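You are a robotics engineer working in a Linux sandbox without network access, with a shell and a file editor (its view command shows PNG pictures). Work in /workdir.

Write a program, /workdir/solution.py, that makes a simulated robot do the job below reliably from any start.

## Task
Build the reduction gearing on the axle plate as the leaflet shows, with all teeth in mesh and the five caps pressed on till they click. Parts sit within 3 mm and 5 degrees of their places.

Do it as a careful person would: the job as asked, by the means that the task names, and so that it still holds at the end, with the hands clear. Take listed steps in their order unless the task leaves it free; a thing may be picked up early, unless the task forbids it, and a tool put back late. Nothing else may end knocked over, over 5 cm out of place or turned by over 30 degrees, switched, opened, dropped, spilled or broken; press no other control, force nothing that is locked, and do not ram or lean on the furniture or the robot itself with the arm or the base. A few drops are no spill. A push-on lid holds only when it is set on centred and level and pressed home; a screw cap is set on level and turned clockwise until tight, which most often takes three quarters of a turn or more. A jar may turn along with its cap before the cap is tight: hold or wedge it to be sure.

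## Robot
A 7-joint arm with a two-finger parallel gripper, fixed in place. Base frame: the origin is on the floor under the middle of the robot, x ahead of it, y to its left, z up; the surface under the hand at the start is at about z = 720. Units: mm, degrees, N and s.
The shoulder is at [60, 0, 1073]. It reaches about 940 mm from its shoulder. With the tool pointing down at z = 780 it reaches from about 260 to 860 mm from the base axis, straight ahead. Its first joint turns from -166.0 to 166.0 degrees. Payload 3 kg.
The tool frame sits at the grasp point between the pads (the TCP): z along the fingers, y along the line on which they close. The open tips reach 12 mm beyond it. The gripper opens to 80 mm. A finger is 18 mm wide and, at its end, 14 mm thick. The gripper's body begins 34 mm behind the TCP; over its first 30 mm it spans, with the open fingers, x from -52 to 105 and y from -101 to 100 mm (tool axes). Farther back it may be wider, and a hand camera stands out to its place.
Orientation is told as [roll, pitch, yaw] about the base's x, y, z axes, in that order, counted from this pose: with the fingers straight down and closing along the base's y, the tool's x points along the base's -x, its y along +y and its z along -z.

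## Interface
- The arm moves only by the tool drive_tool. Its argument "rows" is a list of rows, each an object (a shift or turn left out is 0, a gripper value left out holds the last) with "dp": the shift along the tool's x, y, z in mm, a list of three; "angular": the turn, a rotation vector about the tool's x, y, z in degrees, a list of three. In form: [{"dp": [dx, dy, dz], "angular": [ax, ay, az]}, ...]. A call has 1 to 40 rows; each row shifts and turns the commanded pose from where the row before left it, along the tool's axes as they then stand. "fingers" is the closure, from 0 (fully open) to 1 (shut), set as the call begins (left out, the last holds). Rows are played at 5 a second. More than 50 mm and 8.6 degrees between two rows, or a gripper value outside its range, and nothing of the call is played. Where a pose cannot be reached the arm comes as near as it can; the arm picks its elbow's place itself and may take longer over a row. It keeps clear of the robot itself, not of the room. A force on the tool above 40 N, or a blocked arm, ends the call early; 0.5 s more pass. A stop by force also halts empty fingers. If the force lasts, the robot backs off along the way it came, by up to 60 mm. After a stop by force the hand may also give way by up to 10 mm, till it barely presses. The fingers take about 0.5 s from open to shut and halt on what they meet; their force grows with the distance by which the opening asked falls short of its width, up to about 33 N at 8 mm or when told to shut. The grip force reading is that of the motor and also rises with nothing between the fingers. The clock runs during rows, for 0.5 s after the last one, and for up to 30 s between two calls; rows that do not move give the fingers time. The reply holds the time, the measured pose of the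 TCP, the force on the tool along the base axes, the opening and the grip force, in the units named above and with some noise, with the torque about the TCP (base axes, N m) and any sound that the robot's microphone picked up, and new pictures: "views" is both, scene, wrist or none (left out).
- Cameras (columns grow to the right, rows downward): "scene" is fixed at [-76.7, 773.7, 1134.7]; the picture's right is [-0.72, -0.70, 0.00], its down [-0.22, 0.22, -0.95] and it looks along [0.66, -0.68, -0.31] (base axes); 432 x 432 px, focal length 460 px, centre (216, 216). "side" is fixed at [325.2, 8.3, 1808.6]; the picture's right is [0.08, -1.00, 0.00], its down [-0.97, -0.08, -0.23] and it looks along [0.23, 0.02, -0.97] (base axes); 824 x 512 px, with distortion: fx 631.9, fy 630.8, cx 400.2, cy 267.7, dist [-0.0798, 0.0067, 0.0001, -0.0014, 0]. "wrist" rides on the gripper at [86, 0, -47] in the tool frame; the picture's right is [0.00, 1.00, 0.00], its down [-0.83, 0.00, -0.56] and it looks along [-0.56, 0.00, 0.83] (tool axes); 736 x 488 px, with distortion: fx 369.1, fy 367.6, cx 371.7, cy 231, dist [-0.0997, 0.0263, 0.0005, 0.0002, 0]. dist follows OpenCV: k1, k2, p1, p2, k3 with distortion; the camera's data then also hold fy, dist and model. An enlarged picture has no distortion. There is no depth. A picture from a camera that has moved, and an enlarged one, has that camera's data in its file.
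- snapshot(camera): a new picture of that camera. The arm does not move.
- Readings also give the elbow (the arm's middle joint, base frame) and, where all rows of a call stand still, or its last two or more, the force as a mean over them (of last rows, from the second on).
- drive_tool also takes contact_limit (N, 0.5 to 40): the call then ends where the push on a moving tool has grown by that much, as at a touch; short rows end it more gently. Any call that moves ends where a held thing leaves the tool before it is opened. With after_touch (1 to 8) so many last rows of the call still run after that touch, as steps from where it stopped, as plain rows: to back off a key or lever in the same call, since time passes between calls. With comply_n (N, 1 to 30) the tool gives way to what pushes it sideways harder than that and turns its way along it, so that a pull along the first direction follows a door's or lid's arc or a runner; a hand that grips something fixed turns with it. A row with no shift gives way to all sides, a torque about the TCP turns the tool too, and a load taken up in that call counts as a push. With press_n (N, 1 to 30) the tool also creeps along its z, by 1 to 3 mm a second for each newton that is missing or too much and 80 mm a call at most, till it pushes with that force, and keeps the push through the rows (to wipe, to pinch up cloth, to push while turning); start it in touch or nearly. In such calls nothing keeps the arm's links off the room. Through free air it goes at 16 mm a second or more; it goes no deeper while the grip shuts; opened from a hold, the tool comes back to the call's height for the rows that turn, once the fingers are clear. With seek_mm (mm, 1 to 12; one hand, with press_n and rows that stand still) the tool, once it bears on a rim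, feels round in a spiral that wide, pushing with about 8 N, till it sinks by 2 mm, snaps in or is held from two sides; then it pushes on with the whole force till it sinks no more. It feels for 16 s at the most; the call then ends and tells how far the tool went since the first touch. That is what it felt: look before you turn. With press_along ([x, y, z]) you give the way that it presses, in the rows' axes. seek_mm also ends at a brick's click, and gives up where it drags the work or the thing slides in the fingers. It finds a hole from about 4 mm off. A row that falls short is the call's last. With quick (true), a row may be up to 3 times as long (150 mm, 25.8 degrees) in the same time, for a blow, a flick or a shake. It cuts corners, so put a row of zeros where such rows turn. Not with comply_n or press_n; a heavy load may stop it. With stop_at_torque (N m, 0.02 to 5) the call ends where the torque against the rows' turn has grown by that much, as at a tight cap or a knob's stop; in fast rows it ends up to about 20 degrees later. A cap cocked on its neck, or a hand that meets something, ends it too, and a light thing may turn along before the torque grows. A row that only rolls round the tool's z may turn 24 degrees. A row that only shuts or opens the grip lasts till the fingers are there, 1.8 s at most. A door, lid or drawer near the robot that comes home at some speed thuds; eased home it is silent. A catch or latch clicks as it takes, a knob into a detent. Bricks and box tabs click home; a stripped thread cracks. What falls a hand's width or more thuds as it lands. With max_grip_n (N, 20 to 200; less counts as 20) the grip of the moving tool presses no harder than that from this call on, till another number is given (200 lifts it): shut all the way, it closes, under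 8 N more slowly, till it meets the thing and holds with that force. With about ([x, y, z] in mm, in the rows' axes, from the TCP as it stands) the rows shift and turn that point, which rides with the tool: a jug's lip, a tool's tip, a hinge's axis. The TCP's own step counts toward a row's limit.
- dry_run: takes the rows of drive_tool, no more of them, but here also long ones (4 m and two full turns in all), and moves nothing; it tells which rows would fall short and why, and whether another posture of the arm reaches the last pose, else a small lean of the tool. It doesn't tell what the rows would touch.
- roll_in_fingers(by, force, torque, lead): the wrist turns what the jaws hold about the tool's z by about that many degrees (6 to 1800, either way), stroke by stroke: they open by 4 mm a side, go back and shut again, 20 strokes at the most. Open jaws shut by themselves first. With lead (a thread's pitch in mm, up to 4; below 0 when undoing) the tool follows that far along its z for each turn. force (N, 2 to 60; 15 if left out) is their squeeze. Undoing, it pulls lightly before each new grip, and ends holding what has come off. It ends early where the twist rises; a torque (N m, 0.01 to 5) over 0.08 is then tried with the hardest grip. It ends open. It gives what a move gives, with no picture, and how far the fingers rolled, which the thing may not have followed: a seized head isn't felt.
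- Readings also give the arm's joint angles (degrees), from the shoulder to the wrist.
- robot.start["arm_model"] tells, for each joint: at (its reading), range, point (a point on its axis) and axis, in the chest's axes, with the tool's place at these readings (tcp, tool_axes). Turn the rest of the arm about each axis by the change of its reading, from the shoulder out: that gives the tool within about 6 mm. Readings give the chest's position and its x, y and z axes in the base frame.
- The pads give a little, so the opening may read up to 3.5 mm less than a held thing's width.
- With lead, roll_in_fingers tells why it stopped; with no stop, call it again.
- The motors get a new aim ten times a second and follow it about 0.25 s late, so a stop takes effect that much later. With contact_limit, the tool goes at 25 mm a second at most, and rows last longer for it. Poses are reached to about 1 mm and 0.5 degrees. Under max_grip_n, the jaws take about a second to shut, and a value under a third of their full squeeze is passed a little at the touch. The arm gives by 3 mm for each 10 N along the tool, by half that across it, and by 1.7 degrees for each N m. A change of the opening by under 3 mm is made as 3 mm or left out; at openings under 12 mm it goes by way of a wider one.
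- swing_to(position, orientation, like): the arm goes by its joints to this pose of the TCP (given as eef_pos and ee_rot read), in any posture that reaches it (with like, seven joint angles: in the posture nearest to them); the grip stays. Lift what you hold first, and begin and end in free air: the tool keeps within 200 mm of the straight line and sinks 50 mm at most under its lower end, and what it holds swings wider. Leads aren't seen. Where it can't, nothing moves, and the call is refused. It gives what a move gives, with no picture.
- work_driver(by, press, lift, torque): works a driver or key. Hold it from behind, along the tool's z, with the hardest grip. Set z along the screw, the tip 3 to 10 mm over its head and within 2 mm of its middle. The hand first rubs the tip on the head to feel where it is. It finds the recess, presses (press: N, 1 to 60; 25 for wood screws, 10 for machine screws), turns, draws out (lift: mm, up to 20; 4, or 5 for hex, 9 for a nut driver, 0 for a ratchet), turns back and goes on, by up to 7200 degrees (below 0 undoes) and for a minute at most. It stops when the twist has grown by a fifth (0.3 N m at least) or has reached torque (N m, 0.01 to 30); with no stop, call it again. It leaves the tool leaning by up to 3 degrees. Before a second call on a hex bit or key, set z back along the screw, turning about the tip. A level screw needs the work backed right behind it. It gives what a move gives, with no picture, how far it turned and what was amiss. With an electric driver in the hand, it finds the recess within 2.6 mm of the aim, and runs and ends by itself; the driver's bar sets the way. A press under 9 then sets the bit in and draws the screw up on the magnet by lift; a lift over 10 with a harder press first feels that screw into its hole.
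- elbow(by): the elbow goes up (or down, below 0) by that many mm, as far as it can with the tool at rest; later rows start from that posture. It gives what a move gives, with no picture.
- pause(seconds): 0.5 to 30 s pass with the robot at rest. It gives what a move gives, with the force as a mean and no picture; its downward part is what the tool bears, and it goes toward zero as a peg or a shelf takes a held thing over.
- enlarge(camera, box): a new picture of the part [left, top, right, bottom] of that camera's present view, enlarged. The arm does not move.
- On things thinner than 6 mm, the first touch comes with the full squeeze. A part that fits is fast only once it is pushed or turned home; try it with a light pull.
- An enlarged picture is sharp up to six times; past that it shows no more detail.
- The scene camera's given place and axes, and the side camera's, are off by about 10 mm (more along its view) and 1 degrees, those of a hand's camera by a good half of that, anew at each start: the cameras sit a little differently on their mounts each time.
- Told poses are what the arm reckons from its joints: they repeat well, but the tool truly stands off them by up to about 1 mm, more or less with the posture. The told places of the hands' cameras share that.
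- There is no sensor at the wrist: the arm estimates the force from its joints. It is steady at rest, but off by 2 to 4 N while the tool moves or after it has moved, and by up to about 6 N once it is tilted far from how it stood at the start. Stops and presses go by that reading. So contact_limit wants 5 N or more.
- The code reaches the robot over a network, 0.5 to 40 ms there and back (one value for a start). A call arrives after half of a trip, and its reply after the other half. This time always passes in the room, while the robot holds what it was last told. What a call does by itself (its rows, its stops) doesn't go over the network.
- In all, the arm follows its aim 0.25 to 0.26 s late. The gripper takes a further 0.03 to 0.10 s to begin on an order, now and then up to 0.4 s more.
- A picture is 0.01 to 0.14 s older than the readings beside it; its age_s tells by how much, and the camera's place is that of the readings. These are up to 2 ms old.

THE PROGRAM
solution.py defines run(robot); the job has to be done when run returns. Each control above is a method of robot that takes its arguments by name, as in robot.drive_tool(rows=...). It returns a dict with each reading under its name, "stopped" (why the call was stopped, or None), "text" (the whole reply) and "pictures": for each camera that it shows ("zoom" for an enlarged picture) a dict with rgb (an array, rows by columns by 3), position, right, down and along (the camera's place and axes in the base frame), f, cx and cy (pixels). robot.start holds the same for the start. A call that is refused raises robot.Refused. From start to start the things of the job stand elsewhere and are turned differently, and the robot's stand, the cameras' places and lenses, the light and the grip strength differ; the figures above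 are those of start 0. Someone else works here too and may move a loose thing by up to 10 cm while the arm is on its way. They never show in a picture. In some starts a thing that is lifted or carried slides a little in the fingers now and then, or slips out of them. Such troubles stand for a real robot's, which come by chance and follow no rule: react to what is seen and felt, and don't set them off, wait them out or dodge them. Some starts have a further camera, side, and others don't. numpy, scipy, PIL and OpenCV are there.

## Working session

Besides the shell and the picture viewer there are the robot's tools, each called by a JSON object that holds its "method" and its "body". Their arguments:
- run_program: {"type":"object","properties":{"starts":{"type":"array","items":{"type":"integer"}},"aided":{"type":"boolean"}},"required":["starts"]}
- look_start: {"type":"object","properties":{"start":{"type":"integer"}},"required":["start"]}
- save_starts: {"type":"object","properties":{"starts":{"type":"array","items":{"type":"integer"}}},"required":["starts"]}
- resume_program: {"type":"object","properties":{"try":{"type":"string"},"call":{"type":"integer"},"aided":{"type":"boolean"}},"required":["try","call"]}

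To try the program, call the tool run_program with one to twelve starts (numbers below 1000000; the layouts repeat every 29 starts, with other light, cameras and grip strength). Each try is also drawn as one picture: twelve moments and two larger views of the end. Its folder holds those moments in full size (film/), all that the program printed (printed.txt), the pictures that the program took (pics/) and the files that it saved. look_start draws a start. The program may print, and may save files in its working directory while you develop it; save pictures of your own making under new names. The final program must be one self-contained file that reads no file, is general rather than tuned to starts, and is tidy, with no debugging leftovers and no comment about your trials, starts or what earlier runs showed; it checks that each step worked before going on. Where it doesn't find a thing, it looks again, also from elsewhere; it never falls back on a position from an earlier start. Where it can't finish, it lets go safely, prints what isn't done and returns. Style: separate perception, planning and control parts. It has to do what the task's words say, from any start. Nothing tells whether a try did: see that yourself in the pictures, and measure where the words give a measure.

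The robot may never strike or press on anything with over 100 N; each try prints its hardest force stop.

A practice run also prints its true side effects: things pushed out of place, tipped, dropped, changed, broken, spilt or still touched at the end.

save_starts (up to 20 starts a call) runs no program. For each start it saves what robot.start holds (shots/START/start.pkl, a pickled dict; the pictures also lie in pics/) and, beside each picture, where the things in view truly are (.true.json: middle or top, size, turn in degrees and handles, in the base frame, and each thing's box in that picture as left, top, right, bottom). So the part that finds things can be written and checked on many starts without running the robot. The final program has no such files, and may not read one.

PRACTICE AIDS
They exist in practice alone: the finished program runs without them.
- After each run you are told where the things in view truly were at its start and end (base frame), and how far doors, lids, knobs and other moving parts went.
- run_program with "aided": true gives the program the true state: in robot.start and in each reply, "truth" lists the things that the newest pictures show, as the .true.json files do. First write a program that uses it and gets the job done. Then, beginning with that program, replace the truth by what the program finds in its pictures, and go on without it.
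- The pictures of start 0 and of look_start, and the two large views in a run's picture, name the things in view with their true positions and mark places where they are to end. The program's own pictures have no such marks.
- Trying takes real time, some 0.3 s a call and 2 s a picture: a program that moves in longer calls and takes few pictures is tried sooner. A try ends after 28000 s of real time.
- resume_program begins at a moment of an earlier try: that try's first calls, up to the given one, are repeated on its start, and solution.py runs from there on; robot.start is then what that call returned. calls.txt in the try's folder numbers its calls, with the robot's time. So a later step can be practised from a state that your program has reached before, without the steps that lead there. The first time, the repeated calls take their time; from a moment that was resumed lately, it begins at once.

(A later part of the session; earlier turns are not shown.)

```bash
cd /workdir && cat src/d_finding.py; cat dev/debug.py; cat dev/lg.py; cat dev/ed.py; cat build.py; ls dev; ls
```

```text
from c_vision import *  # BUILD


# ======================================================================================
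# Perception: finding the things
# ======================================================================================

GRID_STEP = 3.0
GRID = np.stack(np.meshgrid(np.arange(190, 980, GRID_STEP), np.arange(-620, 780, GRID_STEP), [0.0], indexing="ij"),
                axis=-1)[:, :, 0].astype(np.float32)


def span(limit, step):
    return np.arange(-limit, limit + step / 2, step)


def nearby(pose, pivot, x=(0,), y=(0,), z=(0,), yaw=(0,)):
    return [moved(pose, (*numbers[:3], 0, 0, numbers[3]), pivot) for numbers in product(x, y, z, yaw)]


def triangulate(first, second):
    """The points of the room whose patterns both views show."""
    (keys_a, marks_a), (keys_b, marks_b) = first.features, second.features
    if min(len(keys_a), len(keys_b)) < 2:
        return np.zeros((0, 3))
    pairs = [best for best, other in cv2.BFMatcher().knnMatch(marks_a, marks_b, k=2) if best.distance < 0.8 * other.distance]
    if not pairs:
        return np.zeros((0, 3))
    rays_a = first.rays([keys_a[pair.queryIdx].pt for pair in pairs])
    rays_b = second.rays([keys_b[pair.trainIdx].pt for pair in pairs])
    base, normals = place_of(second.camera) - place_of(first.camera), np.cross(rays_a, rays_b)
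    sizes = np.linalg.norm(normals, axis=1) + 1e-9
    depths = (np.cross(base, rays_b) * normals).sum(axis=1) / sizes ** 2
    meet = (np.abs(normals @ base) / sizes < 4) & (sizes > 0.2) & (depths > 100)
    return (place_of(first.camera) + rays_a * depths[:, None])[meet]


def find_leaflet(views):
    """The pose of the leaflet, as the sloping sheet on which most patterns lie, or None."""
    points = np.vstack([triangulate(*pair) for pair in combinations(views, 2)])
    heights = points[:, 2] - TABLE_Z
    points = points[(heights > 12) & (heights < 260) & (points[:, 0] < 1200)]
    most, leaflet = 25, None
    for yaw in np.arange(-30, 30, 0.5):
        local = apply(turn(z=-yaw), points)
        feet = local[:, 0] - (local[:, 2] - TABLE_Z) / np.tan(np.radians(LEAFLET_SLOPE))
        near = np.abs(feet - np.arange(600, 1100)[:, None]) < 3
        on_sheet = near[np.argmax(near.sum(axis=1))]
        if on_sheet.sum() > most:
            most, middle = on_sheet.sum(), np.percentile(local[on_sheet, 1], (1, 99)).mean()
            leaflet = turn(z=yaw) @ shift(feet[on_sheet].mean(), middle, TABLE_Z)
    if leaflet is None:
        return None
    slope = turn(y=-LEAFLET_SLOPE)
    trials = [leaflet @ shift(x, y) @ slope for x in (-3, 0, 3) for y in range(-45, 46, 2)]
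    return best_by_edges(views, SHEET, trials, 2.0) @ inverse(slope)


def mean_over_views(views, images, z):
    """For each cell of the table's grid at height z, the mean of what the views show, and how many do."""
    total = 0.0
    for view, image in zip(views, images):
        pixels = view.project(GRID + (0, 0, z)).astype(np.float32)
        total = total + cv2.remap(image, pixels, None, cv2.INTER_LINEAR)
    return total[..., :-1] / np.maximum(total[..., -1:], 1), total[..., -1]


def beside_hand(view, layers):
    """The layers as one image that is blank on the fingers, with a last layer that tells where it isn't."""
    seen = ~view.hand_mask()
    return np.dstack([layer * seen for layer in layers] + [seen]).astype(np.float32)


def find_slab(views, likeness, size, slab, pins):
    """The pose of a flat slab with pins, which stands out from the table by likeness(view), or None."""
    level = mean_over_views(views, [beside_hand(view, [likeness(view)]) for view in views], TABLE_Z + size[2])[0][..., 0]
    cells = np.mgrid[-48:49, -48:49, :1].transpose(1, 2, 3, 0)[:, :, 0] * GRID_STEP
    most, pose = 0.25, None
    for yaw in range(0, 180, 3):
        outside = (np.abs(apply(turn(z=-yaw), cells))[..., :2] - np.divide(size[:2], 2)).max(axis=2)
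        inner, ring = outside < 0, (outside >= 0) & (outside < 14)
        score = cv2.filter2D(level, -1, inner / inner.sum() - ring / ring.sum())
        if score.max() > most:
            most, pose = score.max(), shift(*GRID.reshape(-1, 3)[np.argmax(score), :2], TABLE_Z) @ turn(z=yaw)
    if pose is None:
        return None
    pose = refine_pose(views, slab, pose, (8, 6, 4, 3), (9, 9, 0, 0, 0, 4))[0]
    return best_by_edges(views, pins, [pose, pose @ turn(z=180)], 2.0)


def blueness(view):
    red, green, blue = cv2.split(cv2.GaussianBlur(view.balanced, (0, 0), 1.5))
    return ((2 * blue - red - green) / (red + green + blue + 0.1) / 0.05).clip(-0.2, 1)


def find_plate(views):
    return find_slab(views, blueness, PLATE_SIZE, SLAB, AXLES)


def find_board(views):
    return find_slab(views, lambda view: view.tints["wood"], BOARD_SIZE, BOARD, BOARD_PEGS)


def plainness(view):
    light = view.balanced[..., 1]
    return cv2.blur(np.abs(light - cv2.blur(light, (13, 13))), (7, 7)) < 0.022


def find_table(views):
    """The cells of the grid that lie on the table: those within the largest plain area."""
    plain = mean_over_views(views, [beside_hand(view, [plainness(view)]) for view in views], TABLE_Z)[0][..., 0] > 0.6
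    labels = ndimage.label(ndimage.binary_opening(plain, iterations=3))[0]
    if not labels.any():
        return np.ones(labels.shape, bool)
    largest = labels == np.argmax(np.bincount(labels[labels > 0]))
    widened = ndimage.binary_fill_holes(ndimage.distance_transform_edt(~largest) < 25)
    return ndimage.distance_transform_edt(widened) > 22 if not widened.all() else widened


def find_blobs(views, world):
    """The lumps of space on the table that nearly all views show in one of the parts' colours."""
    tints = sorted({kind.tint for kind in KINDS})
    images = [beside_hand(view, [ndimage.binary_closing(view.mask(tint, world), iterations=2) for tint in tints])
              for view in views]
    heights = np.arange(TABLE_Z + 2, TABLE_Z + 90, GRID_STEP)
    in_reach = (GRID[..., 0] > 240) & (np.linalg.norm(GRID, axis=2) < 980)
    floor, filled = np.where(find_table(views) & in_reach, world.floor(GRID, margin=5), np.inf), []
    for z in heights:
        share, count = mean_over_views(views, images, z)
        filled.append((share > 0.7) & ((count > 1.9) & (z > floor + 1))[..., None])
    filled = np.array(filled)
    fixed = KDTree(replace(world, loose=[], blobs=[]).obstacles())
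    blobs = []
    for number, tint in enumerate(tints):
        cells = np.argwhere(filled[..., number])
        points = GRID[cells[:, 1], cells[:, 2]] + np.outer(heights[cells[:, 0]], UP)
        filled[(*cells[fixed.query(points)[0] < 3.0].T, number)] = False
        labels = ndimage.label(filled[..., number])[0][tuple(cells.T)]
        sizes = np.bincount(labels)
        blobs += [Blob(tint, points[labels == label]) for label in np.flatnonzero((sizes >= 12) & (sizes < 6000)) if label]
    return [blob for blob in blobs if blob.points[:, 2].min() < TABLE_Z + 20
            or world.floor(blob.middle, margin=20) == TABLE_Z + PLATE_SIZE[2]]


UPRIGHT_SPREAD, FREE_SPREAD = (30, 30, 30, 0, 0, 30), (30,) * 6
FAIR_FIT, SURE_FIT = 1.0, 1.6


def outlines_of(views, thing, tint, radius, world):
    """The patches of a colour around a thing; where other things show, they tell nothing."""
    others = world.obstacles(without=thing)
    others = others[np.linalg.norm(others - thing.middle, axis=1) < 110]
    return [Outline(view, view.mask(tint, world), view.covered_by(others, 1.8), thing.middle, radius) for view in views]


def attitudes(kind):
    """The ways in which a part may be turned, coarsely, each with its spread."""
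    spins = range(0, 360, 30) if kind is CRANK else [0]
    for tilt in range(0, 91 if kind.reversible else 181, 30):
        count = max(1, round((12 if kind.teeth else 24) * np.sin(np.radians(tilt))))
        for heading, spin in product(np.arange(count) * 360 / count, spins):
            if not (kind.reversible and tilt == 90 and heading >= 180):
                yield turn(z=heading) @ turn(y=tilt) @ turn(z=spin)


def match_teeth(views, outlines, kind, pose, spread):
    """A gear's pose, spun till the teeth of first its wheel and then its pinion are those of the pictures."""
    def mismatch(trial):
        return sum(np.square(outline.difference(kind.shape, trial, 0.7)).sum() for outline in outlines)

    pitch = 360 / kind.teeth
    pose = min((pose @ turn(z=spin) for spin in np.arange(6) * pitch / 6), key=mismatch)
    pose = fit_outline(outlines, kind.shape, pose, spread, (1, 0.7, 0.7))
    pose = refine_pose(views, Shape(kind.shape.prisms[:1]), pose, (1.0, 0.6), np.divide(spread, 6))[0]
    spun = (pose @ turn(z=spin) for spin in np.arange(0, kind.period - 1, pitch))
    return max(spun, key=lambda trial: refine_pose(views, kind.shape, trial, (0.6,), np.divide(spread, 60))[1])


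def settle(views, outlines, kind, pose, reaches, spread):
    """The part as its edges place it, and how well edges and colour bear it out in two views (2 at best)."""
    pose = refine_pose(views, kind.shape, pose, reaches, spread)[0]
    scores = []
    for view, outline in zip(views, outlines):
        seen, support = refine_pose([view], kind.shape, pose, (0.9, 0.5), (0.5, 0.5, 0.5, 0, 0, 0))
        scores.append(support + outline.agreement(kind.shape, seen))
    return Part(kind, pose), min(sorted(scores)[-2:])


def fit_part(views, outlines, kind, pose, spread):
    """The part and its score, from a rough pose."""
    pose = fit_outline(outlines, kind.shape, pose, spread, (4, 3, 2, 2, 1.5))
    if kind in GEARS:
        pose = match_teeth(views, outlines, kind, pose, spread)
    else:
        pose = fit_outline(outlines, kind.shape, pose, spread, (1, 1, 0.7))
    return settle(views, outlines, kind, pose, (1.5, 1.0, 0.7, 0.5), np.divide(spread, 6))


def laid(kind, pose, world):
    """The pose in which a part that is turned about like this comes to rest on the floor."""
    downs = kind.shape.rests @ pose[:3, :3].T
    tipping = Rotation.align_vectors([-UP], [downs[np.argmin(downs[:, 2])]])[0]
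    pose = moved(pose, (0, 0, 0, *tipping.as_rotvec(degrees=True)), kind.shape.centre_of_mass)
    points = apply(pose, kind.shape.surface)
    return shift(z=world.floor(points.mean(axis=0)) - points[:, 2].min()) @ pose


def candidates(views, thing, kinds, world):
    """Parts that may be where the thing is, with their scores: the likeliest and cheapest to find first."""
    outlines = outlines_of(views, thing, kinds[0].tint, max(kind.shape.radius for kind in kinds) + 16, world)
    guesses = [Part(kind, shift(*thing.middle) @ attitude @ shift(*-kind.shape.centre_of_mass))
               for kind in kinds for attitude in attitudes(kind)]
    found = []

    def entered(part, score):
        found.append((part, score - 0.08 * (tilt_of(part.pose) > 4)))
        return found[-1]

    def by_edges(kind, pose, reaches):
        return entered(*settle(views, outlines, kind, pose, (*reaches, 1.5, 1.0, 0.7, 0.5), (5, 5, 5, 20, 20, 20)))

    def leaders(count):
        return [part for part, _ in sorted(found, key=lambda entry: -entry[1])[:count]]

    for upright, count in ((True, 2), (False, 6)):
        ranked = sorted((guess for guess in guesses if (tilt_of(guess.pose) < 1) == upright),
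                        key=lambda guess: -sum(outline.overlap(guess.kind.shape, guess.pose) for outline in outlines))
        for guess in ranked[:count]:
            yield entered(*fit_part(views, outlines, guess.kind, guess.pose, UPRIGHT_SPREAD if upright else FREE_SPREAD))
    for jolts in np.random.default_rng(0).normal(size=(2, 6, 6)) * (1.5, 1.5, 1.5, 7, 7, 7):
        for part in leaders(3):
            shape = part.kind.shape
            trials = nearby(laid(part.kind, part.pose, world), shape.middle, x=span(18, 2), y=span(18, 2), yaw=span(25, 5))
            yield by_edges(part.kind, best_by_edges(views, shape, trials, 1.2), (2,))
        part, = leaders(1)
        for spin in range(30, 360, 30) if part.kind is CRANK else ():
            yield by_edges(CRANK, part.pose @ turn(z=spin), ())
        for jolt in jolts:
            part, = leaders(1)
            yield by_edges(part.kind, moved(part.pose, jolt, part.kind.shape.middle), (3, 2.5, 2))


def identify(views, thing, kinds, world):
    """Which of these kinds of one colour lies where the thing is, and how: the part and its score."""
    best, most = None, -np.inf
    for part, score in candidates(views, thing, kinds, world):
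        if score > most:
            best, most = part, score
        if most > SURE_FIT:
            break
    return best, most


def resting(part, world):
    """The part's pose, set quite upright and onto its floor if it nearly is so."""
    pose = part.pose
    if part.kind.reversible and tilt_of(pose) > 90:
        pose = pose @ shift(z=part.kind.height) @ turn(x=180)
    if tilt_of(pose) > 4:
        return pose
    upright = turn(z=yaw_of(pose))
    x, y, z = part.middle - apply(upright, part.kind.shape.middle)
    floor = world.floor(apply(pose, part.kind.shape.prisms[0].corners)).max()
    return shift(x, y, floor if abs(z - floor) < 2.5 else z) @ upright


def calibrate(views, blob, world):
    """Finds the camera's true place on the tool from views of one upright gear; tells whether that worked."""
    kind = next(gear for gear in GEARS if gear.tint == blob.tint)
    sightings = []
    for view in views:
        outlines = [Outline(view, view.mask(kind.tint, world), False, blob.middle, 60)]
        pose = fit_outline(outlines, kind.shape, shift(*blob.middle[:2], TABLE_Z), (99, 99, 0, 0, 0, 0), (8,) * 7)
        part, score = fit_part([view], outlines, kind, pose, UPRIGHT_SPREAD)
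        if score > 1.3:
            sightings.append((view, part.pose))
    if len(sightings) < 5:
        return False
    lens, gear, points = views[0].lens, sightings[0][1], kind.shape.fixed_edges[::20, :3]
    found = []
    for view, pose in sightings:
        offset = yaw_of(gear) - yaw_of(pose)
        found.append(view.project(apply(pose @ turn(z=offset - wrap(offset, 360 / kind.teeth)), points)))

    def misses(numbers):
        mount, posed = lens.mount @ nudge(numbers[:6]), moved(gear, numbers[6:])
        return np.concatenate([(view.pixels(apply(inverse(view.tool @ mount) @ posed, points)) - pixels).ravel()
                               / view.scale_at(blob.middle) for (view, _), pixels in zip(sightings, found)])

    def strains(numbers):
        sunk = moved(gear, numbers[6:])[2, 3] - world.floor(place_of(gear))
        return np.r_[misses(numbers), 1.5 * numbers[3:6], 10 * sunk]

    result = least_squares(strains, np.zeros(12))
    print("calibration", len(sightings), result.x.round(2), np.abs(result.fun).mean(), moved(gear, result.x[6:])[:3, 3])  # DEBUG
    if np.abs(result.fun).mean() > 0.3:
        return False
    lens.mount, lens.doubt, lens.calibrated = lens.mount @ nudge(result.x[:6]), 2.0, True
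    return True


def track_plate(views, world, axle, doubt, screens=()):
    """The plate's pose, sought up to doubt mm from where it was and truest at this axle, and its support."""
    screens = [(shape, inverse(world.plate) @ pose) for shape, pose in screens]
    slab, *raised = world.assembly()
    pivot, pose = AXLE_TIPS[axle], world.plate
    whole = Group([slab, *raised], screens, pivot)
    while doubt > 1:
        step = doubt / 4
        trials = nearby(pose, pivot, x=span(doubt, step), y=span(doubt, step), yaw=span(doubt / 2, step / 1.5))
        pose, doubt = best_by_edges(views, whole, trials, step * 0.7), step * 1.2
    pose = refine_pose(views, whole, pose, (1.2, 0.8), (2, 2, 0.4, 0, 0, 1))[0]
    pose = refine_pose(views, Group(raised, screens, pivot), pose, (0.7, 0.5), (0.6, 0.6, 0.2, 0, 0, 0.3))[0]
    return pose, refine_pose(views, whole, pose, (0.8,), (0.1, 0.1, 0.1, 0, 0, 0.1))[1]


def track_loose(view, part, world):
    """A loose part as this view shows it near its known pose, and its score."""
    outlines = outlines_of([view], part, part.kind.tint, part.kind.shape.radius + 12, world)
    trials = nearby(part.pose, (0, 0, 0), x=span(3, 0.5), y=span(3, 0.5))
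    pose = best_by_edges([view], part.kind.shape, trials, 0.4)
    return settle([view], outlines, part.kind, pose, (0.9, 0.6, 0.5), (2, 2, 0, 0, 0, 3 if part.kind.teeth else 0))


def screened(kind, pose, world):
    """A part at this pose, as far as the plate's things leave it to be seen."""
    screens = [(shape, inverse(pose) @ world.plate @ placed) for shape, placed in world.assembly()]
    return Group([(kind.shape, np.eye(4))], screens)


def track_held(view, kind, grip, world):
    """How an upright part sits in the fingers, in which it may have slid or tipped, and the support."""
    pose = view.tool @ grip
    group = screened(kind, pose, world)
    pivot = apply(inverse(grip), (0, 0, 6))
    trials = [view.tool @ trial for trial in nearby(grip, pivot, z=span(9, 0.5))]
    pose = best_by_edges([view], group, trials, 0.3)
    spread = (0.5, 0.5, 2, 0.7, 0.7, 2 if kind.teeth else 0)
    pose, support = refine_pose([view], group, pose, (1.0, 0.7, 0.5, 0.4), spread)
    return inverse(view.tool) @ pose, support


def track_seated(view, kind, pose, world):
    """A part on its axle, sought up and down from this pose in the plate's frame, and its support."""
    pose = world.plate @ pose
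    group = screened(kind, pose, world)
    trials = nearby(pose, (0, 0, 0), z=span(8, 0.5) + 4, yaw=span(6, 1.5) if kind.teeth else (0,))
    pose = best_by_edges([view], group, trials, 0.35)
    pose, support = refine_pose([view], group, pose, (0.8, 0.5), (0.2, 0.2, 1, 0, 0, 2 if kind.teeth else 0))
    return inverse(world.plate) @ pose, support


import pickle, sys, time, traceback
np.set_printoptions(suppress=True, linewidth=200, legacy='1.25')
_log = []; _B = []
_view_of, _note = Arm.view_of, Arm.note
def _vo(self, picture, enlarged):
    v = _view_of(self, picture, enlarged); w = _B[0].world
    pic = dict(picture); pic['rgb'] = cv2.imencode('.png', v.rgb)[1]
    _log.append(dict(tag=sys._getframe(2).f_code.co_name, pic=pic, tool=v.tool, w=self.opening, hand=v.hand, enlarged=enlarged, mount=self.lens.mount, white=self.lens.white,
        held=self.held and (self.held.kind.name, self.held.grip), plate=w.plate, board=w.board, leaflet=w.leaflet, loose=[(p.kind.name, p.pose) for p in w.loose],
        stacks=[[(p.kind.name, p.pose) for p in s] for s in w.stacks], blobs=[(b.tint, b.points) for b in w.blobs], truth=_truth.get('t'), call=_truth.get('n')))
    if enlarged and _log[-1]['tag'] != 'calibrate': print('#%d' % (len(_log) - 1), end=' ')
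    return v
def _n(self, reply):
    s = reply.get('stopped')
    if s and 'as much as was asked' not in s: print('  STOP', s[:110], reply['eef_pos'], reply['wrist_force'])
    if 'heard' in reply and 'snap' not in str(reply['heard']): print('  HEARD', reply['heard'], reply['eef_pos'], reply['time_s'])
    return _note(self, reply)
Arm.view_of, Arm.note = _vo, _n
def _main(b): b.build()
_truth = {}
class _R:
    def __init__(self, r): self.r = r; self.start = r.start; self.Refused = r.Refused
    def __getattr__(self, n):
        f = getattr(self.r, n)
        def g(**k):
            rep = f(**k)
            if n in ('enlarge', 'snapshot'): _truth['t'] = rep.get('truth')
            _truth['n'] = _truth.get('n', 0) + 1
            return rep
        return g
def run(robot):
    robot = _R(robot)
    t0 = time.time(); _B.append(Builder(robot))
    try: _main(_B[0])
    except Exception: traceback.print_exc(file=sys.stdout)
    finally:
        st = {k: v for k, v in robot.start.items() if k != 'pictures'}
        pickle.dump(dict(views=_log, start=st), open('log.pkl', 'wb'))
        sys.stdout.flush()
    print('END left', len(_B[0].steps), 'views', len(_log), 'real %.0f cpu %.0f' % (time.time() - t0, time.process_time()))
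_print = print; _out = open('out.txt', 'w')
def print(*a, **k):
    _print(*a, **k, file=_out, flush=True)
    if a and str(a[0]).startswith(('The ', 'Not done', 'END', 'While')): _print(*a, **k)
import sys,pickle,time,os,glob; sys.path.insert(0,'/workdir/src')
from g_job import *
np.set_printoptions(suppress=True, linewidth=200, legacy='1.25')
KN={k.name:k for k in KINDS}
class Log:
    def __init__(s,run):
        s.dir=glob.glob('/workdir/runs/*%s'%run)[0]; d=pickle.load(open(s.dir+'/log.pkl','rb')); s.E=d['views']; s.start=d['start']
    def view(s,i):
        e=s.E[i]; pic=dict(e['pic']); pic['rgb']=cv2.imdecode(pic['rgb'],1)
        lens=Lens(pic,e['tool']); lens.mount=e['mount']; lens.white=e['white']; lens.calibrated=not np.allclose(e['mount'],s.E[0]['mount']); lens.doubt=2.0 if lens.calibrated else 12.
        v=View(pic,e['tool'],e.get('hand',finger_boxes(e['w'])),lens,e['enlarged']); v.e=e; return v
    def views(s,idx):
        V=[s.view(i) for i in idx]
        for v in V: v.lens=V[-1].lens
        return V
    def world(s,i):
        e=s.E[i]
        return World(e['plate'],e['board'],e['leaflet'],[Part(KN[n],p) for n,p in e['loose']],[Blob(*b) for b in e['blobs']],[[Part(KN[n],p) for n,p in st] for st in e['stacks']])
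def draw(v,items,gain=1.0):
    im=(255*(v.rgb/255.)**(1/gain)).astype(np.uint8).copy()
    for (shape,pose),c in zip(items,[(0,255,0),(255,0,255),(0,255,255),(255,255,0)]*9):
        seen=inverse(v.camera)@pose; ed=visible_edges(v,shape,seen)
        for p in v.pixels(apply(seen,ed[:,:3])): cv2.circle(im,(int(p[0]*16),int(p[1]*16)),18,c,-1,cv2.LINE_AA,4)
    return im
def sheet(ims,cols=3,w=480,name='a'):
    ims=[cv2.resize(i,(w,w*2//3),interpolation=cv2.INTER_AREA) for i in ims]
    while len(ims)%cols: ims.append(ims[0]*0)
    cv2.imwrite('/workdir/pics/%s.png'%name,np.vstack([np.hstack(ims[i:i+cols]) for i in range(0,len(ims),cols)])[...,::-1])
def sub(p,a,b):
    p='/workdir/'+p; s=open(p).read(); assert s.count(a)>=1,(p,a); open(p,'w').write(s.replace(a,b))
def between(p,a,z,b):
    """replace from the start of a up to (not including) z"""
    p='/workdir/'+p; s=open(p).read(); assert s.count(a)==1,(p,a,s.count(a)); i=s.index(a); j=s.index(z,i+len(a)) if z else len(s); open(p,'w').write(s[:i]+b+s[j:])
A,B,C,D,P,F,G=['src/'+n for n in ('a_geometry.py','b_models.py','c_vision.py','d_finding.py','e_planning.py','f_control.py','g_job.py')]
import sys,glob
final='final' in sys.argv
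out=''
for f in sorted(glob.glob('/workdir/src/?_*.py')):
    for l in open(f):
        if l.rstrip().endswith('# BUILD') or (final and l.rstrip().endswith('# DEBUG')): continue
        out+=l
if not final:
    out+=open('/workdir/dev/debug.py').read()
    for extra in sys.argv[1:]: out+=open(extra).read()
open('/workdir/solution.py','w').write(out); compile(out,'solution.py','exec'); print(len(out.split('\n')),'lines')
base0.py
cal0.pkl
cal11.pkl
cal12.pkl
cal13.pkl
cal3.pkl
cal6.pkl
cal7.pkl
cal8.pkl
debug.py
e1.py
e2.py
e3.py
e4.py
e5.py
e6.py
e7.py
e8.py
e9.py
ed.py
idt.py
lg.py
mv.py
ow.py
t1.py
t2.py
t3.py
t4.py
t5.py
t6.py
t7.py
t8.py
vis0.py
w11.pkl
w13.pkl
w3.pkl
w6.pkl
w7.pkl
build.py
dev
mont.py
pics
runs
shots
solution.py
src
start0
tab.py
tab2.py
```

```bash
cd /workdir && ls runs | tail -12 && cat runs/*018_start6/out.txt | cut -c1-220 | head -90
```

```text
016_start6
016_start7
017_start1
017_start8
018_start0
018_start11
018_start13
018_start3
018_start4
018_start5
018_start6
018_start7
STEP short spacer 0
calibration 9 [ 1.83  1.72  4.78  0.23 -0.57  0.04 -1.4  -3.43 -3.8  -0.04  0.02 -0.25] 0.09628901014389314 [ 674.72138967 -249.58732704  720.53527788]
#21 #22 #23 plate [602.1 143.7 720.5] -85.66 0.54
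#24 #25 inspect blue 2455 [732. 150. 739.] 2 ('blue gear', array([743.7, 151.9, 728.2]), 720.7, 0) 1.87
#26 #27 inspect yellow 1967 [716.  26. 737.] 2 ('yellow gear', array([724.4,  26.4, 728. ]), 720.5, 0) 1.74
#28 #29 inspect green 1787 [ 666. -246.  736.] 2 ('green gear', array([ 674.6, -249.6,  728.1]), 720.6, 0) 1.8
#30 #31 inspect black 1736 [754. 336. 747.] 2 ('hand crank', array([753.9, 341. , 748.8]), 720.8, 0) 1.64
#32 #33 inspect red 1406 [ 726. -138.  736.] 2 ('red gear', array([ 734.3, -139.9,  728.3]), 720.8, 0) 1.89
#34 #35 inspect yellow 488 [793. 236. 736.] 2 ('medium spacer', array([796.2, 237.4, 729.6]), 720.6, 0) 1.79
#36 #37 inspect yellow 435 [511.  56. 742.] 2 ('extra long spacer', array([511.7,  55.1, 737.2]), 720.2, 0) 1.91
#38 #39 inspect yellow 411 [563. 295. 741.] 2 ('long spacer', array([565. , 294.7, 733.3]), 720.3, 0) 1.9
#40 #41 #42 inspect black 260 [850. -27. 739.] 3 ('axle cap', array([851.7, -26.3, 742.7]), 736.9, 0) 0.2
#43 #44 inspect black 187 [696. 307. 730.] 2 ('axle cap', array([699. , 307.2, 726.8]), 721.0, 0) 1.79
#45 #46 inspect black 185 [751. -60. 729.] 2 ('axle cap', array([752. , -60.6, 726.4]), 720.6, 0) 1.77
#47 #48 inspect yellow 184 [537. 442. 732.] 2 ('short spacer', array([539.1, 443.9, 727.6]), 727.6, 90) 1.69
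#49 #50 inspect yellow 180 [460. 157. 730.] 2 ('short spacer', array([461.2, 157.1, 725.2]), 720.2, 0) 1.89
#51 #52 inspect black 176 [782. -48. 729.] 2 ('axle cap', array([783. , -49.2, 726.7]), 720.9, 0) 1.81
#53 #54 inspect black 133 [532. -96. 729.] 2 ('axle cap', array([533.2, -96.1, 726.7]), 720.9, 0) 1.84
#55 #56 inspect black 128 [422. -86. 729.] 2 ('axle cap', array([421.7, -86.3, 726.2]), 720.4, 0) 1.86
  grasp True 5.3 34 [ 0.  0. 13.] 0 7.5
#57   pregrasp [0.28 0.2  0.  ] -0.0 1.93
  grip 14.2 [ 0.18  0.4  -0.3 ]
#58   held [ 0.33 -0.31 -0.54] [-0.  -0.1 -0. ] 0.95 14.2
#59   plate [ 0.12  0.22 -0.11] 720.4 -84.9 0.59
  down [-0.1 -0.3 -0.1] [-0.2 -0.3  1.4] 14.2
#60   plate [-0.05  0.09 -0.03] 720.4 -84.98 0.57
  seated [0.   0.03 0.57] -0.0 0.71
STEP short spacer 1
  grasp False 9.3 34 [-6.5  0.   9.9] 76 9.5
#61   pregrasp [ 0.49 -0.29  0.  ] -0.0 1.81
  grip 14.0 [ 0.62 -0.08  0.24]
  set down [435. 375. 736.] [  4.3 -50.   16. ] 26 2.1
   at [0.1 0.3 0.7]
#62 #63 inspect yellow 282 [431. 371. 730.] 2 ('short spacer', array([432.3, 372.8, 725.5]), 720.5, 0) 1.77
STEP short spacer 1
  grasp True 5.3 34 [ 0.  0. 13.] 0 7.5
#64   pregrasp [0.52 0.31 0.  ] -0.0 1.91
  grip 15.0 [-0.15 -0.3  -0.2 ]
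#65   held [ 0.39 -0.3  -0.75] [-0.  0. -0.] 0.95 15.0
#66   plate [-0.79  0.04  0.51] 720.9 -85.74 0.73
  STOP stopped in row 19: the force on the tool passed its limit at 40 N (the readings are from after the stop); the  [607.1, 166.9, 745.9] [0.5, 0.7, 0.3]
  STOP stopped in row 2: the force on the tool passed its limit at 40 N (the readings are from after the stop); the c [606.9, 167.1, 745.6] [0.3, -0.1, 1.6]
  down [-0.2 -0.   0.6] [ 0.3 -0.1  1.6] 15.2
#67   plate [0.07 0.09 0.  ] 720.9 -85.63 0.73
  seated [ 0.01 -0.17 -0.1 ] -0.0 0.8
STEP medium spacer 2
  grasp True 2.7 34 [ 0.  0. 13.] 0 15.1
#68   pregrasp [ 0.69 -0.72  0.  ] -0.0 1.81
  grip 16.0 [0.04 0.08 0.  ]
#69   held [ 0.65 -0.31 -0.77] [-0.1 -0.  -0. ] 0.94 16.0
#70   plate [ 0.43 -0.94  0.2 ] 721.1 -85.53 0.69
  down [ 0.5 -0.1 -0.3] [-0.4  1.7  0.6] 16.0
#71   plate [-0.05 -0.13  0.04] 721.2 -85.61 0.73
  seated [-0.01  0.16 -0.43] 0.0 0.75
STEP long spacer 3
  grasp True 2.7 34 [ 0.   0.  20.8] 0 15.2
#72   pregrasp [ 0.47 -0.47  0.  ] -0.0 1.79
  grip 15.2 [ 0.11  0.57 -0.15]
#73   held [ 0.64 -0.16 -0.86] [-0.3  0.7  0. ] 0.95 15.2
#74   plate [ 0.26  0.03 -0.09] 721.1 -85.45 0.52
  down [0.4 0.2 0.1] [0.3 0.5 0.2] 15.2
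#75   plate [-0.17  0.01 -0.02] 721.0 -85.48 0.66
  seated [-0.01  0.   -0.09] 0.0 0.76
STEP extra long spacer 4
  grasp True 2.8 34 [ 0.   0.  28.8] 0 15.2
#76   pregrasp [-0.   -0.43  0.  ] -0.0 1.76
  grip 15.6 [-0.12 -0.11  0.05]
#77   held [ 0.73 -0.29 -0.66] [-0.1  0.4  0. ] 0.99 15.6
#78   plate [-0.04  0.05 -0.15] 720.9 -85.56 0.38
  down [0.3 0.5 1.1] [ 0.1 -0.1  0.2] 15.6
#79   plate [ 0.07 -0.06  0.02] 720.9 -85.49 0.59
  seated [-0.05  0.1   0.65] 0.0 0.73
STEP red gear 1
  grasp True 5.8 45.3 [ 0.   0.  18.6] 0 6.9
#80   pregrasp [ 0.63 -0.37  0.  ] -0.1 1.83
  grip 26.0 [ 0.18  0.04 -0.5 ]
#81   held [ 0.98 -0.31  2.68] [-0.4 -0.2  1.7] 0.89 26.0
#82   plate [ 0.07  0.23 -0.06] 720.9 -85.26 0.71
  down [-0.   0.6  0.5] [-1.4  0.2  1.3] 26.0
#83   plate [ 0.22  0.1  -0.04] 720.8 -85.48 0.59
  seated [ 0.04 -0.12 -0.37] 0.3 0.88
STEP yellow gear 2
  grasp True 5.8 45.3 [ 0.   0.  18.6] 0 6.9
#84   pregrasp [ 0.59 -0.28  0.  ] -0.1 1.7
  grip 26.2 [0.33 0.01 0.3 ]
#85   held [ 0.39 -0.35 -0.59] [-0.1 -0.1 -0.1] 0.94 26.2
#86   plate [-0.04 -0.04 -0.58] 720.2 -85.59 0.76
  down [0.3 0.2 1.3] [-0.7 -0.2  3.8] 26.2
#87   plate [-0.09  0.26  0.24] 720.5 -85.54 0.57
  seated [ 0.08 -0.11  0.19] -0.1 0.9
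```

```bash
cd /workdir && cat runs/*018_start13/out.txt | cut -c1-260 | tail -75; cat runs/*018_start13/printed.txt | tail; ls runs/*018_start13
```

```text
STEP axle cap 1
  grasp True 4.2 33 [ 0.  0. 13.] 0 9.5
#156   pregrasp [-0.29  0.1  -0.  ] 0.0 1.85
  grip 14.3 [-0.09 -0.19 -0.4 ]
#157   held [-0.13 -0.22  0.14] [0.  0.2 0. ] 0.71 14.3
#158   plate [ 0.09  0.   -0.1 ] 719.3 7.98 0.68
  down [-0.   0.   3.1] [-1.1 -0.2 -0.1] 14.3
#159   plate [ 0.18 -0.11 -0.06] 719.2 8.01 0.66
  seated [ 0.05 -0.01  1.83] 0.0 0.84
  press 2.1 0.7 [-5.5  0.7 19.2] ['thud', 'snap', 'snap']
STEP axle cap 2
  grasp True 4.2 33 [ 0.  0. 13.] 0 9.5
#160   pregrasp [-0.31 -0.59 -0.  ] 0.0 1.75
  grip 14.3 [ 0.09 -0.02 -0.5 ]
#161   held [-0.06 -0.14 -0.13] [-0.  -0.1  0. ] 0.66 14.3
#162   plate [ 0.07  0.11 -0.11] 719.1 8.08 0.79
  down [-1.   0.1  8.7] [-2.1 -0.1 -0.8] 14.3
#163   held [-0.16 -0.23  0.  ] [ 0.  -0.1  0. ] 0.72 14.3
  height 7.7 tip 9.0
#164   held [-0.09  0.04  0.07] [-0.  -0.1  0. ] 0.63 14.3
#165   plate [ 0.09  0.02 -0.05] 719.1 8.06 0.79
  down [-0.4  0.   8.7] [-1.  -0.5 -1.9] 14.3
#166   held [-0.2  -0.02  0.07] [ 0. -0. -0.] 0.69 14.3
  height 7.6 tip 9.0
#167   held [-0.08  0.06  0.08] [ 0. -0. -0.] 0.68 14.3
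#168   plate [ 0.01  0.01 -0.23] 718.8 8.08 0.79
  down [-0.3 -0.3 10.7] [-0.9 -0.5  0.2] 14.3
#169   held [-0.11 -0.03  0.  ] [0.1 0.  0. ] 0.66 14.3
  height 9.6 tip 9.0
#170   held [-0.07  0.07  0.06] [ 0. -0.  0.] 0.68 14.3
#171   plate [0.05 0.01 0.07] 718.9 8.11 0.79
  down [-0.4 -0.8  9. ] [-1.3 -0.1  0.4] 14.3
#172   held [-0.12 -0.03  0.04] [0.  0.1 0. ] 0.71 14.3
  height 8.0 tip 9.0
#173   held [ 0.01 -0.01  0.14] [ 0.  -0.1 -0. ] 0.7 14.3
#174   plate [0.05 0.03 0.09] 719.0 8.06 0.78
  down [ 0.8 -0.7  3.1] [-1.9  0.9  0.5] 14.3
#175   plate [-0.15  0.01 -0.  ] 719.0 8.04 0.74
  seated [0.   0.11 2.01] 0.0 0.75
  press 2.1 0.8 [-5.7  0.1 18.4] ['thud', 'snap', 'snap', 'snap']
STEP axle cap 3
  grasp False 4.3 33 [-3. -0. 13.] 0 9.5
#176   pregrasp [-0.33 -0.69 -0.  ] 0.0 1.78
  grip 14.3 [-0.26 -0.25 -1.61]
  set down [ 567. -226.  733.] [ 0.7  0.  13. ] 0 1.6
   at [ 0.3  0.2 -0.2]
#177 #178 inspect black 267 [ 570. -227.  728.] 2 ('axle cap', array([ 570.6, -227.2,  725.5]), 719.7, 0) 1.66
STEP axle cap 3
  grasp True 4.2 33 [ 0.  0. 13.] 0 9.5
#179   pregrasp [-0.37  0.11 -0.  ] 0.0 1.88
  grip 13.6 [ 0.04 -0.28 -0.4 ]
#180   held [-0.09 -0.15 -0.1 ] [-0.  -0.1  0. ] 0.72 13.6
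#181   plate [-0.01 -0.19  0.13] 719.1 7.85 0.83
  down [-0.4  0.1  3.2] [-0.2  0.2 -0.9] 13.6
#182   plate [ 0.07  0.12 -0.15] 719.0 7.88 0.76
  seated [ 0.03 -0.02  1.6 ] 0.0 0.79
  press 2.0 0.8 [-4.8  2.2 19.9] ['thud', 'snap', 'snap', 'snap', 'snap']
STEP axle cap 4
  grasp False 4.9 33 [-2.2  0.  13.9] 4 8.6
#183   pregrasp [-0.8 -0.2 -0. ] 0.0 1.83
  grip 14.0 [-0.02 -0.54  0.33]
  set down [ 567. -226.  734.] [ 0.  4. 14.] 0 0.0
   at [ 0.1 -0.5  0.7]
#184 #185 inspect black 267 [ 570. -227.  727.] 2 ('axle cap', array([ 569.1, -230.2,  725. ]), 719.2, 0) 1.38
STEP axle cap 4
  grasp True 4.2 33 [ 0.  0. 13.] 0 9.5
#186   pregrasp [-0.19 -0.31 -0.  ] 0.0 1.88
  grip 14.3 [ 0.2  -0.32 -0.3 ]
#187   held [-0.12 -0.1  -0.19] [ 0.  -0.1  0. ] 0.67 14.3
#188   plate [ 0.19 -0.02 -0.07] 718.9 7.95 0.83
  down [-0.7 -0.   3.5] [-2.3 -0.6  0.4] 14.3
#189   plate [ 0.09 -0.04  0.08] 719.0 7.97 0.75
  seated [ 0.05 -0.03  1.61] 0.0 0.89
  press 2.3 0.8 [-5.8  0.6 17.9] ['thud', 'snap', 'snap', 'snap', 'snap', 'snap']
END left 0 views 190 real 1827 cpu 341
The short spacer for axle 2: the short spacer is no longer between the fingers; looking again.
The green gear for axle 4: the green gear is no longer between the fingers; looking again.
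END left 0 views 190 real 1827 cpu 341
calls.txt
film
film.png
log.pkl
out.txt
pics
printed.txt
solution.py
```

```bash
cd /workdir && grep -n -B2 -A12 "STEP axle cap 0" runs/*018_start13/out.txt | cut -c1-220; grep -n -A14 "STEP hand crank" runs/*018_start13/out.txt | cut -c1-220; grep -h "press" runs/*01[78]*/out.txt | cut -c1-60; head -c 1200 runs/018_start13/calls.txt; grep -c . runs/018_start13/calls.txt; grep -n -i "snap\|heard" runs/018_start13/calls.txt | head
```

```text
161-#151   plate [-0.26  0.21  0.04] 719.3 7.96 0.64
162-  seated [-0.03 -0.13 -0.1 ] 0.9 0.71
163:STEP axle cap 0
164-  grasp True 4.2 33 [ 0.  0. 13.] 0 9.5
165-#152   pregrasp [-0.14 -0.24 -0.  ] 0.0 1.85
166-  grip 14.3 [ 0.09 -0.12 -0.7 ]
167-#153   held [-0.09 -0.22  0.08] [-0.   0.1  0. ] 0.68 14.3
168-#154   plate [-0.15 -0.34  0.02] 719.3 8.01 0.74
169-  down [ 0.2 -0.1  3.1] [-1.3  0.9  2.1] 14.3
170-#155   plate [0.06 0.02 0.1 ] 719.4 8.0 0.72
171-  seated [-0.01 -0.02  2.18] -0.0 0.46
172-  press 1.8 1.8 [-1.1 -0.4  1.3] ['thud', 'snap']
173-STEP axle cap 1
174-  grasp True 4.2 33 [ 0.  0. 13.] 0 9.5
175-#156   pregrasp [-0.29  0.1  -0.  ] 0.0 1.85
154:STEP hand crank 0
155-  grasp True 2.6 36 [ 0.   0.  33.8] 0 15.3
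156-#148   pregrasp [-0.11 -0.61 -0.  ] 0.2 1.48
157-  grip 17.1 [ 0.04 -0.13  0.25]
158-#149   held [-0.07 -0.34  0.34] [-0.2 -0.2  0.7] 0.63 17.1
159-#150   plate [-0.06  0.21  0.34] 719.2 8.18 0.6
160-  down [-0.5 -0.1  1.6] [-2.7 -0.3  2.1] 17.1
161-#151   plate [-0.26  0.21  0.04] 719.3 7.96 0.64
162-  seated [-0.03 -0.13 -0.1 ] 0.9 0.71
163-STEP axle cap 0
164-  grasp True 4.2 33 [ 0.  0. 13.] 0 9.5
165-#152   pregrasp [-0.14 -0.24 -0.  ] 0.0 1.85
166-  grip 14.3 [ 0.09 -0.12 -0.7 ]
167-#153   held [-0.09 -0.22  0.08] [-0.   0.1  0. ] 0.68 14.3
168-#154   plate [-0.15 -0.34  0.02] 719.3 8.01 0.74
  press 1.5 0.2 [-3.6 -1.8 12.6] ['snap']
  press 1.7 0.2 [-4.9 -2.9 15.5] ['snap', 'snap']
  press 1.8 0.2 [-5.4 -2.1 20.1] ['snap', 'snap', 'snap']
  press 2.0 0.7 [-3.6 -1.9 12.5] ['snap', 'snap', 'snap', 's
  press 1.9 0.6 [-3.6 -1.7 16.7] ['snap', 'snap', 'snap', 's
  press 1.8 0.8 [-3.1 -1.6 15.5] ['snap']
  press 1.7 0.6 [-2.1 -0.2 12.1] ['snap', 'snap']
  press 1.9 0.7 [-3.2 -1.4 16.1] ['snap', 'snap', 'snap']
  press 1.9 0.6 [-2.5 -0.2 15.2] ['snap', 'snap', 'snap', 's
  press 2.1 0.8 [-3.1 -1.4 24.1] ['snap', 'snap', 'snap', 's
  press 1.9 0.4 [-5.6 -2.5 21. ] ['snap']
  press 1.9 1.3 [-2.  -1.7 13.7] ['snap', 'snap']
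  press 1.7 0.3 [-2.1 -1.5 13.4] ['snap', 'snap', 'snap']
  press 1.5 0.3 [-4.8 -1.6  9.6] ['snap', 'snap', 'snap', 's
  press 1.3 -0.1 [-6.3 -1.8 18.1] ['snap', 'snap', 'snap', '
  press 1.8 1.8 [-1.1 -0.4  1.3] ['thud', 'snap']
  press 2.1 0.7 [-5.5  0.7 19.2] ['thud', 'snap', 'snap']
  press 2.1 0.8 [-5.7  0.1 18.4] ['thud', 'snap', 'snap', 's
  press 2.0 0.8 [-4.8  2.2 19.9] ['thud', 'snap', 'snap', 's
  press 2.3 0.8 [-5.8  0.6 17.9] ['thud', 'snap', 'snap', 's
  press 0.2 -1.0 [-3.1 -1.3 17.7] ['thud', 'snap']
  press 1.8 0.4 [-5.1 -4.  21.6] ['snap']
  press 1.2 0.0 [-3.7 -3.7 15.5] ['snap', 'snap']
  press 1.5 -0.0 [-4.3 -4.5 13.4] ['snap', 'snap', 'snap']
  press 1.1 -0.2 [-3.4 -2.9 18.7] ['snap', 'snap', 'snap', '
  press 1.6 0.2 [-2.5 -1.3 17.9] ['snap', 'snap', 'snap', 's
1 0.0 s snapshot
2 0.8 s drive_tool
3 1.7 s drive_tool
4 2.4 s drive_tool
5 4.2 s drive_tool
6 5.0 s swing_to
7 5.0 s snapshot
8 5.8 s drive_tool
9 7.9 s drive_tool
10 8.9 s swing_to
11 9.0 s snapshot
12 9.7 s drive_tool
13 11.2 s drive_tool
14 12.3 s swing_to
15 12.3 s snapshot
16 13.1 s drive_tool
17 14.8 s drive_tool
18 15.9 s swing_to
19 15.9 s snapshot
20 16.7 s drive_tool
21 18.3 s drive_tool
22 19.0 s swing_to
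23 19.1 s snapshot
24 19.8 s drive_tool
25 22.3 s drive_tool
26 23.4 s swing_to
27 23.4 s snapshot
28 24.2 s drive_tool
29 26.9 s drive_tool
30 28.3 s swing_to
31 28.3 s snapshot
32 29.0 s drive_tool
33 32.1 s drive_tool
34 33.2 s swing_to
35 33.2 s snapshot
36 34.0 s drive_tool
37 35.5 s drive_tool
38 36.8 s swing_to
39 36.8 s snapshot
40 37.5 s drive_tool
41 40.4 s drive_tool
42 42.2 s swing_to
43 42.3 s snapshot
44 43.0 s drive_tool
45 46.0 s drive_tool
46 47.1 s swing_to
47 47.1 s snapshot
48 47.9 s drive_tool
49 50.8 s drive_tool
50 51.9 s swing_to
51 51.9 s snapshot
52 60.2 s drive_tool
53 64.5 s drive_tool
54 65.4 s swing_to
55 65.5 s enlarge
56 66.2 s drive_tool
57 69.7 s drive_tool
58 70.9 s swing_to
59 70.9 s enlarge
60 71.6 s drive_tool
61 73.8 s drive_tool
1011
1:1 0.0 s snapshot
7:7 5.0 s snapshot
11:11 9.0 s snapshot
15:15 12.3 s snapshot
19:19 15.9 s snapshot
23:23 19.1 s snapshot
27:27 23.4 s snapshot
31:31 28.3 s snapshot
35:35 33.2 s snapshot
39:39 36.8 s snapshot
```

```bash
cd /workdir && grep -h -B3 -A3 "no longer between" runs/*01[78]*/out.txt | cut -c1-170 | grep -v inspect
```

```text
#74   pregrasp [-0.11 -0.37  0.  ] -0.0 1.96
  grip 14.4 [-0.03  0.11 -0.9 ]
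  STOP stopped in row 4: the held thing left the tool; the commanded pose is now the measured one [738.6, 354.0, 766.1] [-1.0, 0.0, -1.4]
The short spacer for axle 2: the short spacer is no longer between the fingers; looking again.
STEP short spacer 1
#87 #88 #89 plate [679.9 205.3 719.6] -5.32 0.55
--
#124   pregrasp [-0.93 -0.11 -0.  ] 0.0 1.78
  grip 13.9 [-0.26  0.21 -0.7 ]
  STOP stopped in row 6: the held thing left the tool; the commanded pose is now the measured one [665.9, 5.5, 824.3] [1.3, -1.1, -1.1]
The axle cap for axle 3: the axle cap is no longer between the fingers; looking again.
STEP axle cap 2
#137 #138 #139 plate [603.4 102.8 719.1] -91.67 0.78
--
#77   pregrasp [-0.28 -0.29  0.  ] 0.0 1.87
  grip 15.1 [ 0.02 -0.25 -0.65]
  STOP stopped in row 8: the held thing left the tool; the commanded pose is now the measured one [604.8, 225.3, 831.2] [0.3, -0.1, 0.9]
The long spacer for axle 4: the long spacer is no longer between the fingers; looking again.
STEP long spacer 3
#90 #91 #92 plate [458.8 204.9 723. ] 7.6 0.55
--
STEP axle cap 0
  STOP stopped in row 12: the held thing left the tool; the commanded pose is now the measured one [505.6, -401.6, 1030.4] [2.5, 0.5, 0.5]
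  HEARD thud [505.6, -401.6, 1030.4] 1084.2
The axle cap for axle 1: the axle cap is no longer between the fingers; looking again.
STEP axle cap 0
  HEARD thud, thud, thud [505.6, -401.5, 1030.3] 1084.9
  HEARD thud [505.6, -401.6, 1030.3] 1086.3
--
STEP axle cap 0
  STOP stopped in row 6: the held thing left the tool; the commanded pose is now the measured one [654.6, 76.5, 1030.5] [1.2, -0.1, -1.7]
  HEARD thud, thud [654.6, 76.5, 1030.5] 1600.3
The axle cap for axle 1: the axle cap is no longer between the fingers; looking again.
STEP axle cap 0
#245 #246 #247 plate [458.5 204.9 723.2] 7.37 0.59
--
  grip 15.0 [ 0.27 -0.17 -0.29]
  set down [548. 131. 736.] [  0.6 -38.   16.4] 6 0.2
  STOP stopped in row 20: the held thing left the tool; the commanded pose is now the measured one [739.0, 172.6, 831.5] [-1.2, 1.6, -0.4]
The short spacer for axle 2: the short spacer is no longer between the fingers; looking again.
STEP short spacer 1
#75 #76 #77 plate [573.3 -54.6 719. ] 8.32 0.41
--
  grip 26.2 [ 0.43 -0.51 -0.5 ]
  STOP stopped in row 6: the held thing left the tool; the commanded pose is now the measured one [692.3, -137.5, 830.9] [-1.7, 0.3, -1.0]
  HEARD thud [692.3, -137.5, 830.9] 892.1
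The green gear for axle 4: the green gear is no longer between the fingers; looking again.
STEP green gear 3
#127 #128 #129 plate [573.  -54.8 719.1] 7.96 0.58
--
STEP long spacer 3
  STOP stopped in row 25: the held thing left the tool; the commanded pose is now the measured one [530.5, 186.8, 889.9] [4.2, -2.4, 2.7]
  HEARD thud [530.5, 186.8, 889.9] 706.6
The long spacer for axle 4: the long spacer is no longer between the fingers; looking again.
STEP long spacer 3
#137 #138 #139 plate [485.7 275.4 722. ] 1.13 0.58
--
STEP axle cap 1
  STOP stopped in row 8: the held thing left the tool; the commanded pose is now the measured one [554.1, -72.2, 1029.6] [3.0, -0.1, -1.0]
  HEARD thud, thud, thud [554.1, -72.2, 1029.6] 1802.5
The axle cap for axle 2: the axle cap is no longer between the fingers; looking again.
STEP axle cap 1
  HEARD thud [554.5, -72.0, 1029.5] 1803.2
  HEARD thud [554.4, -72.1, 1029.5] 1804.5
--
STEP axle cap 1
  STOP stopped in row 14: the held thing left the tool; the commanded pose is now the measured one [595.8, 60.9, 925.6] [1.1, -0.5, -0.6]
  HEARD thud [595.8, 60.9, 925.6] 2475.6
The axle cap for axle 2: the axle cap is no longer between the fingers; looking again.
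STEP axle cap 1
#444 #445 #446 plate [485.1 273.8 721.5] 2.23 0.57
--
STEP short spacer 1
  STOP stopped in row 7: the held thing left the tool; the commanded pose is now the measured one [502.7, -232.5, 1030.4] [-1.6, -1.2, -2.2]
  HEARD thud [502.7, -232.5, 1030.4] 540.5
The short spacer for axle 2: the short spacer is no longer between the fingers; looking again.
STEP short spacer 1
#93 #94 #95 plate [577.  128.6 720.6] -94.21 0.39
--
  grip 14.8 [ 0.2  -0.11  0.67]
  set down [ 519. -265.  733.] [ 1.  0. 13.] 12 1.1
  STOP stopped in row 13: the held thing left the tool; the commanded pose is now the measured one [519.0, -265.5, 773.8] [-1.9, -0.6, -1.7]
The short spacer for axle 2: the short spacer is no longer between the fingers; looking again.
STEP short spacer 1
#111 #112 #113 plate [577.  128.6 720.7] -94.25 0.4
--
STEP short spacer 1
  STOP stopped in row 22: the held thing left the tool; the commanded pose is now the measured one [546.5, 113.6, 866.4] [-1.8, 1.1, -2.5]
  HEARD thud [546.5, 113.6, 866.4] 860.7
The short spacer for axle 2: the short spacer is no longer between the fingers; looking again.
STEP short spacer 1
#141 #142 #143 plate [577.  128.7 720.7] -94.3 0.37
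--
#96   pregrasp [ 0.46 -0.64  0.  ] 0.2 1.62
  grip 18.0 [-0.1  -0.06 -0.05]
  STOP stopped in row 4: the held thing left the tool; the commanded pose is now the measured one [763.6, 332.2, 788.2] [-0.2, 0.2, -1.1]
The hand crank for axle 1: the hand crank is no longer between the fingers; looking again.
STEP hand crank 0
#109 #110 #111 plate [602.  143.9 720.3] -85.57 0.6
```

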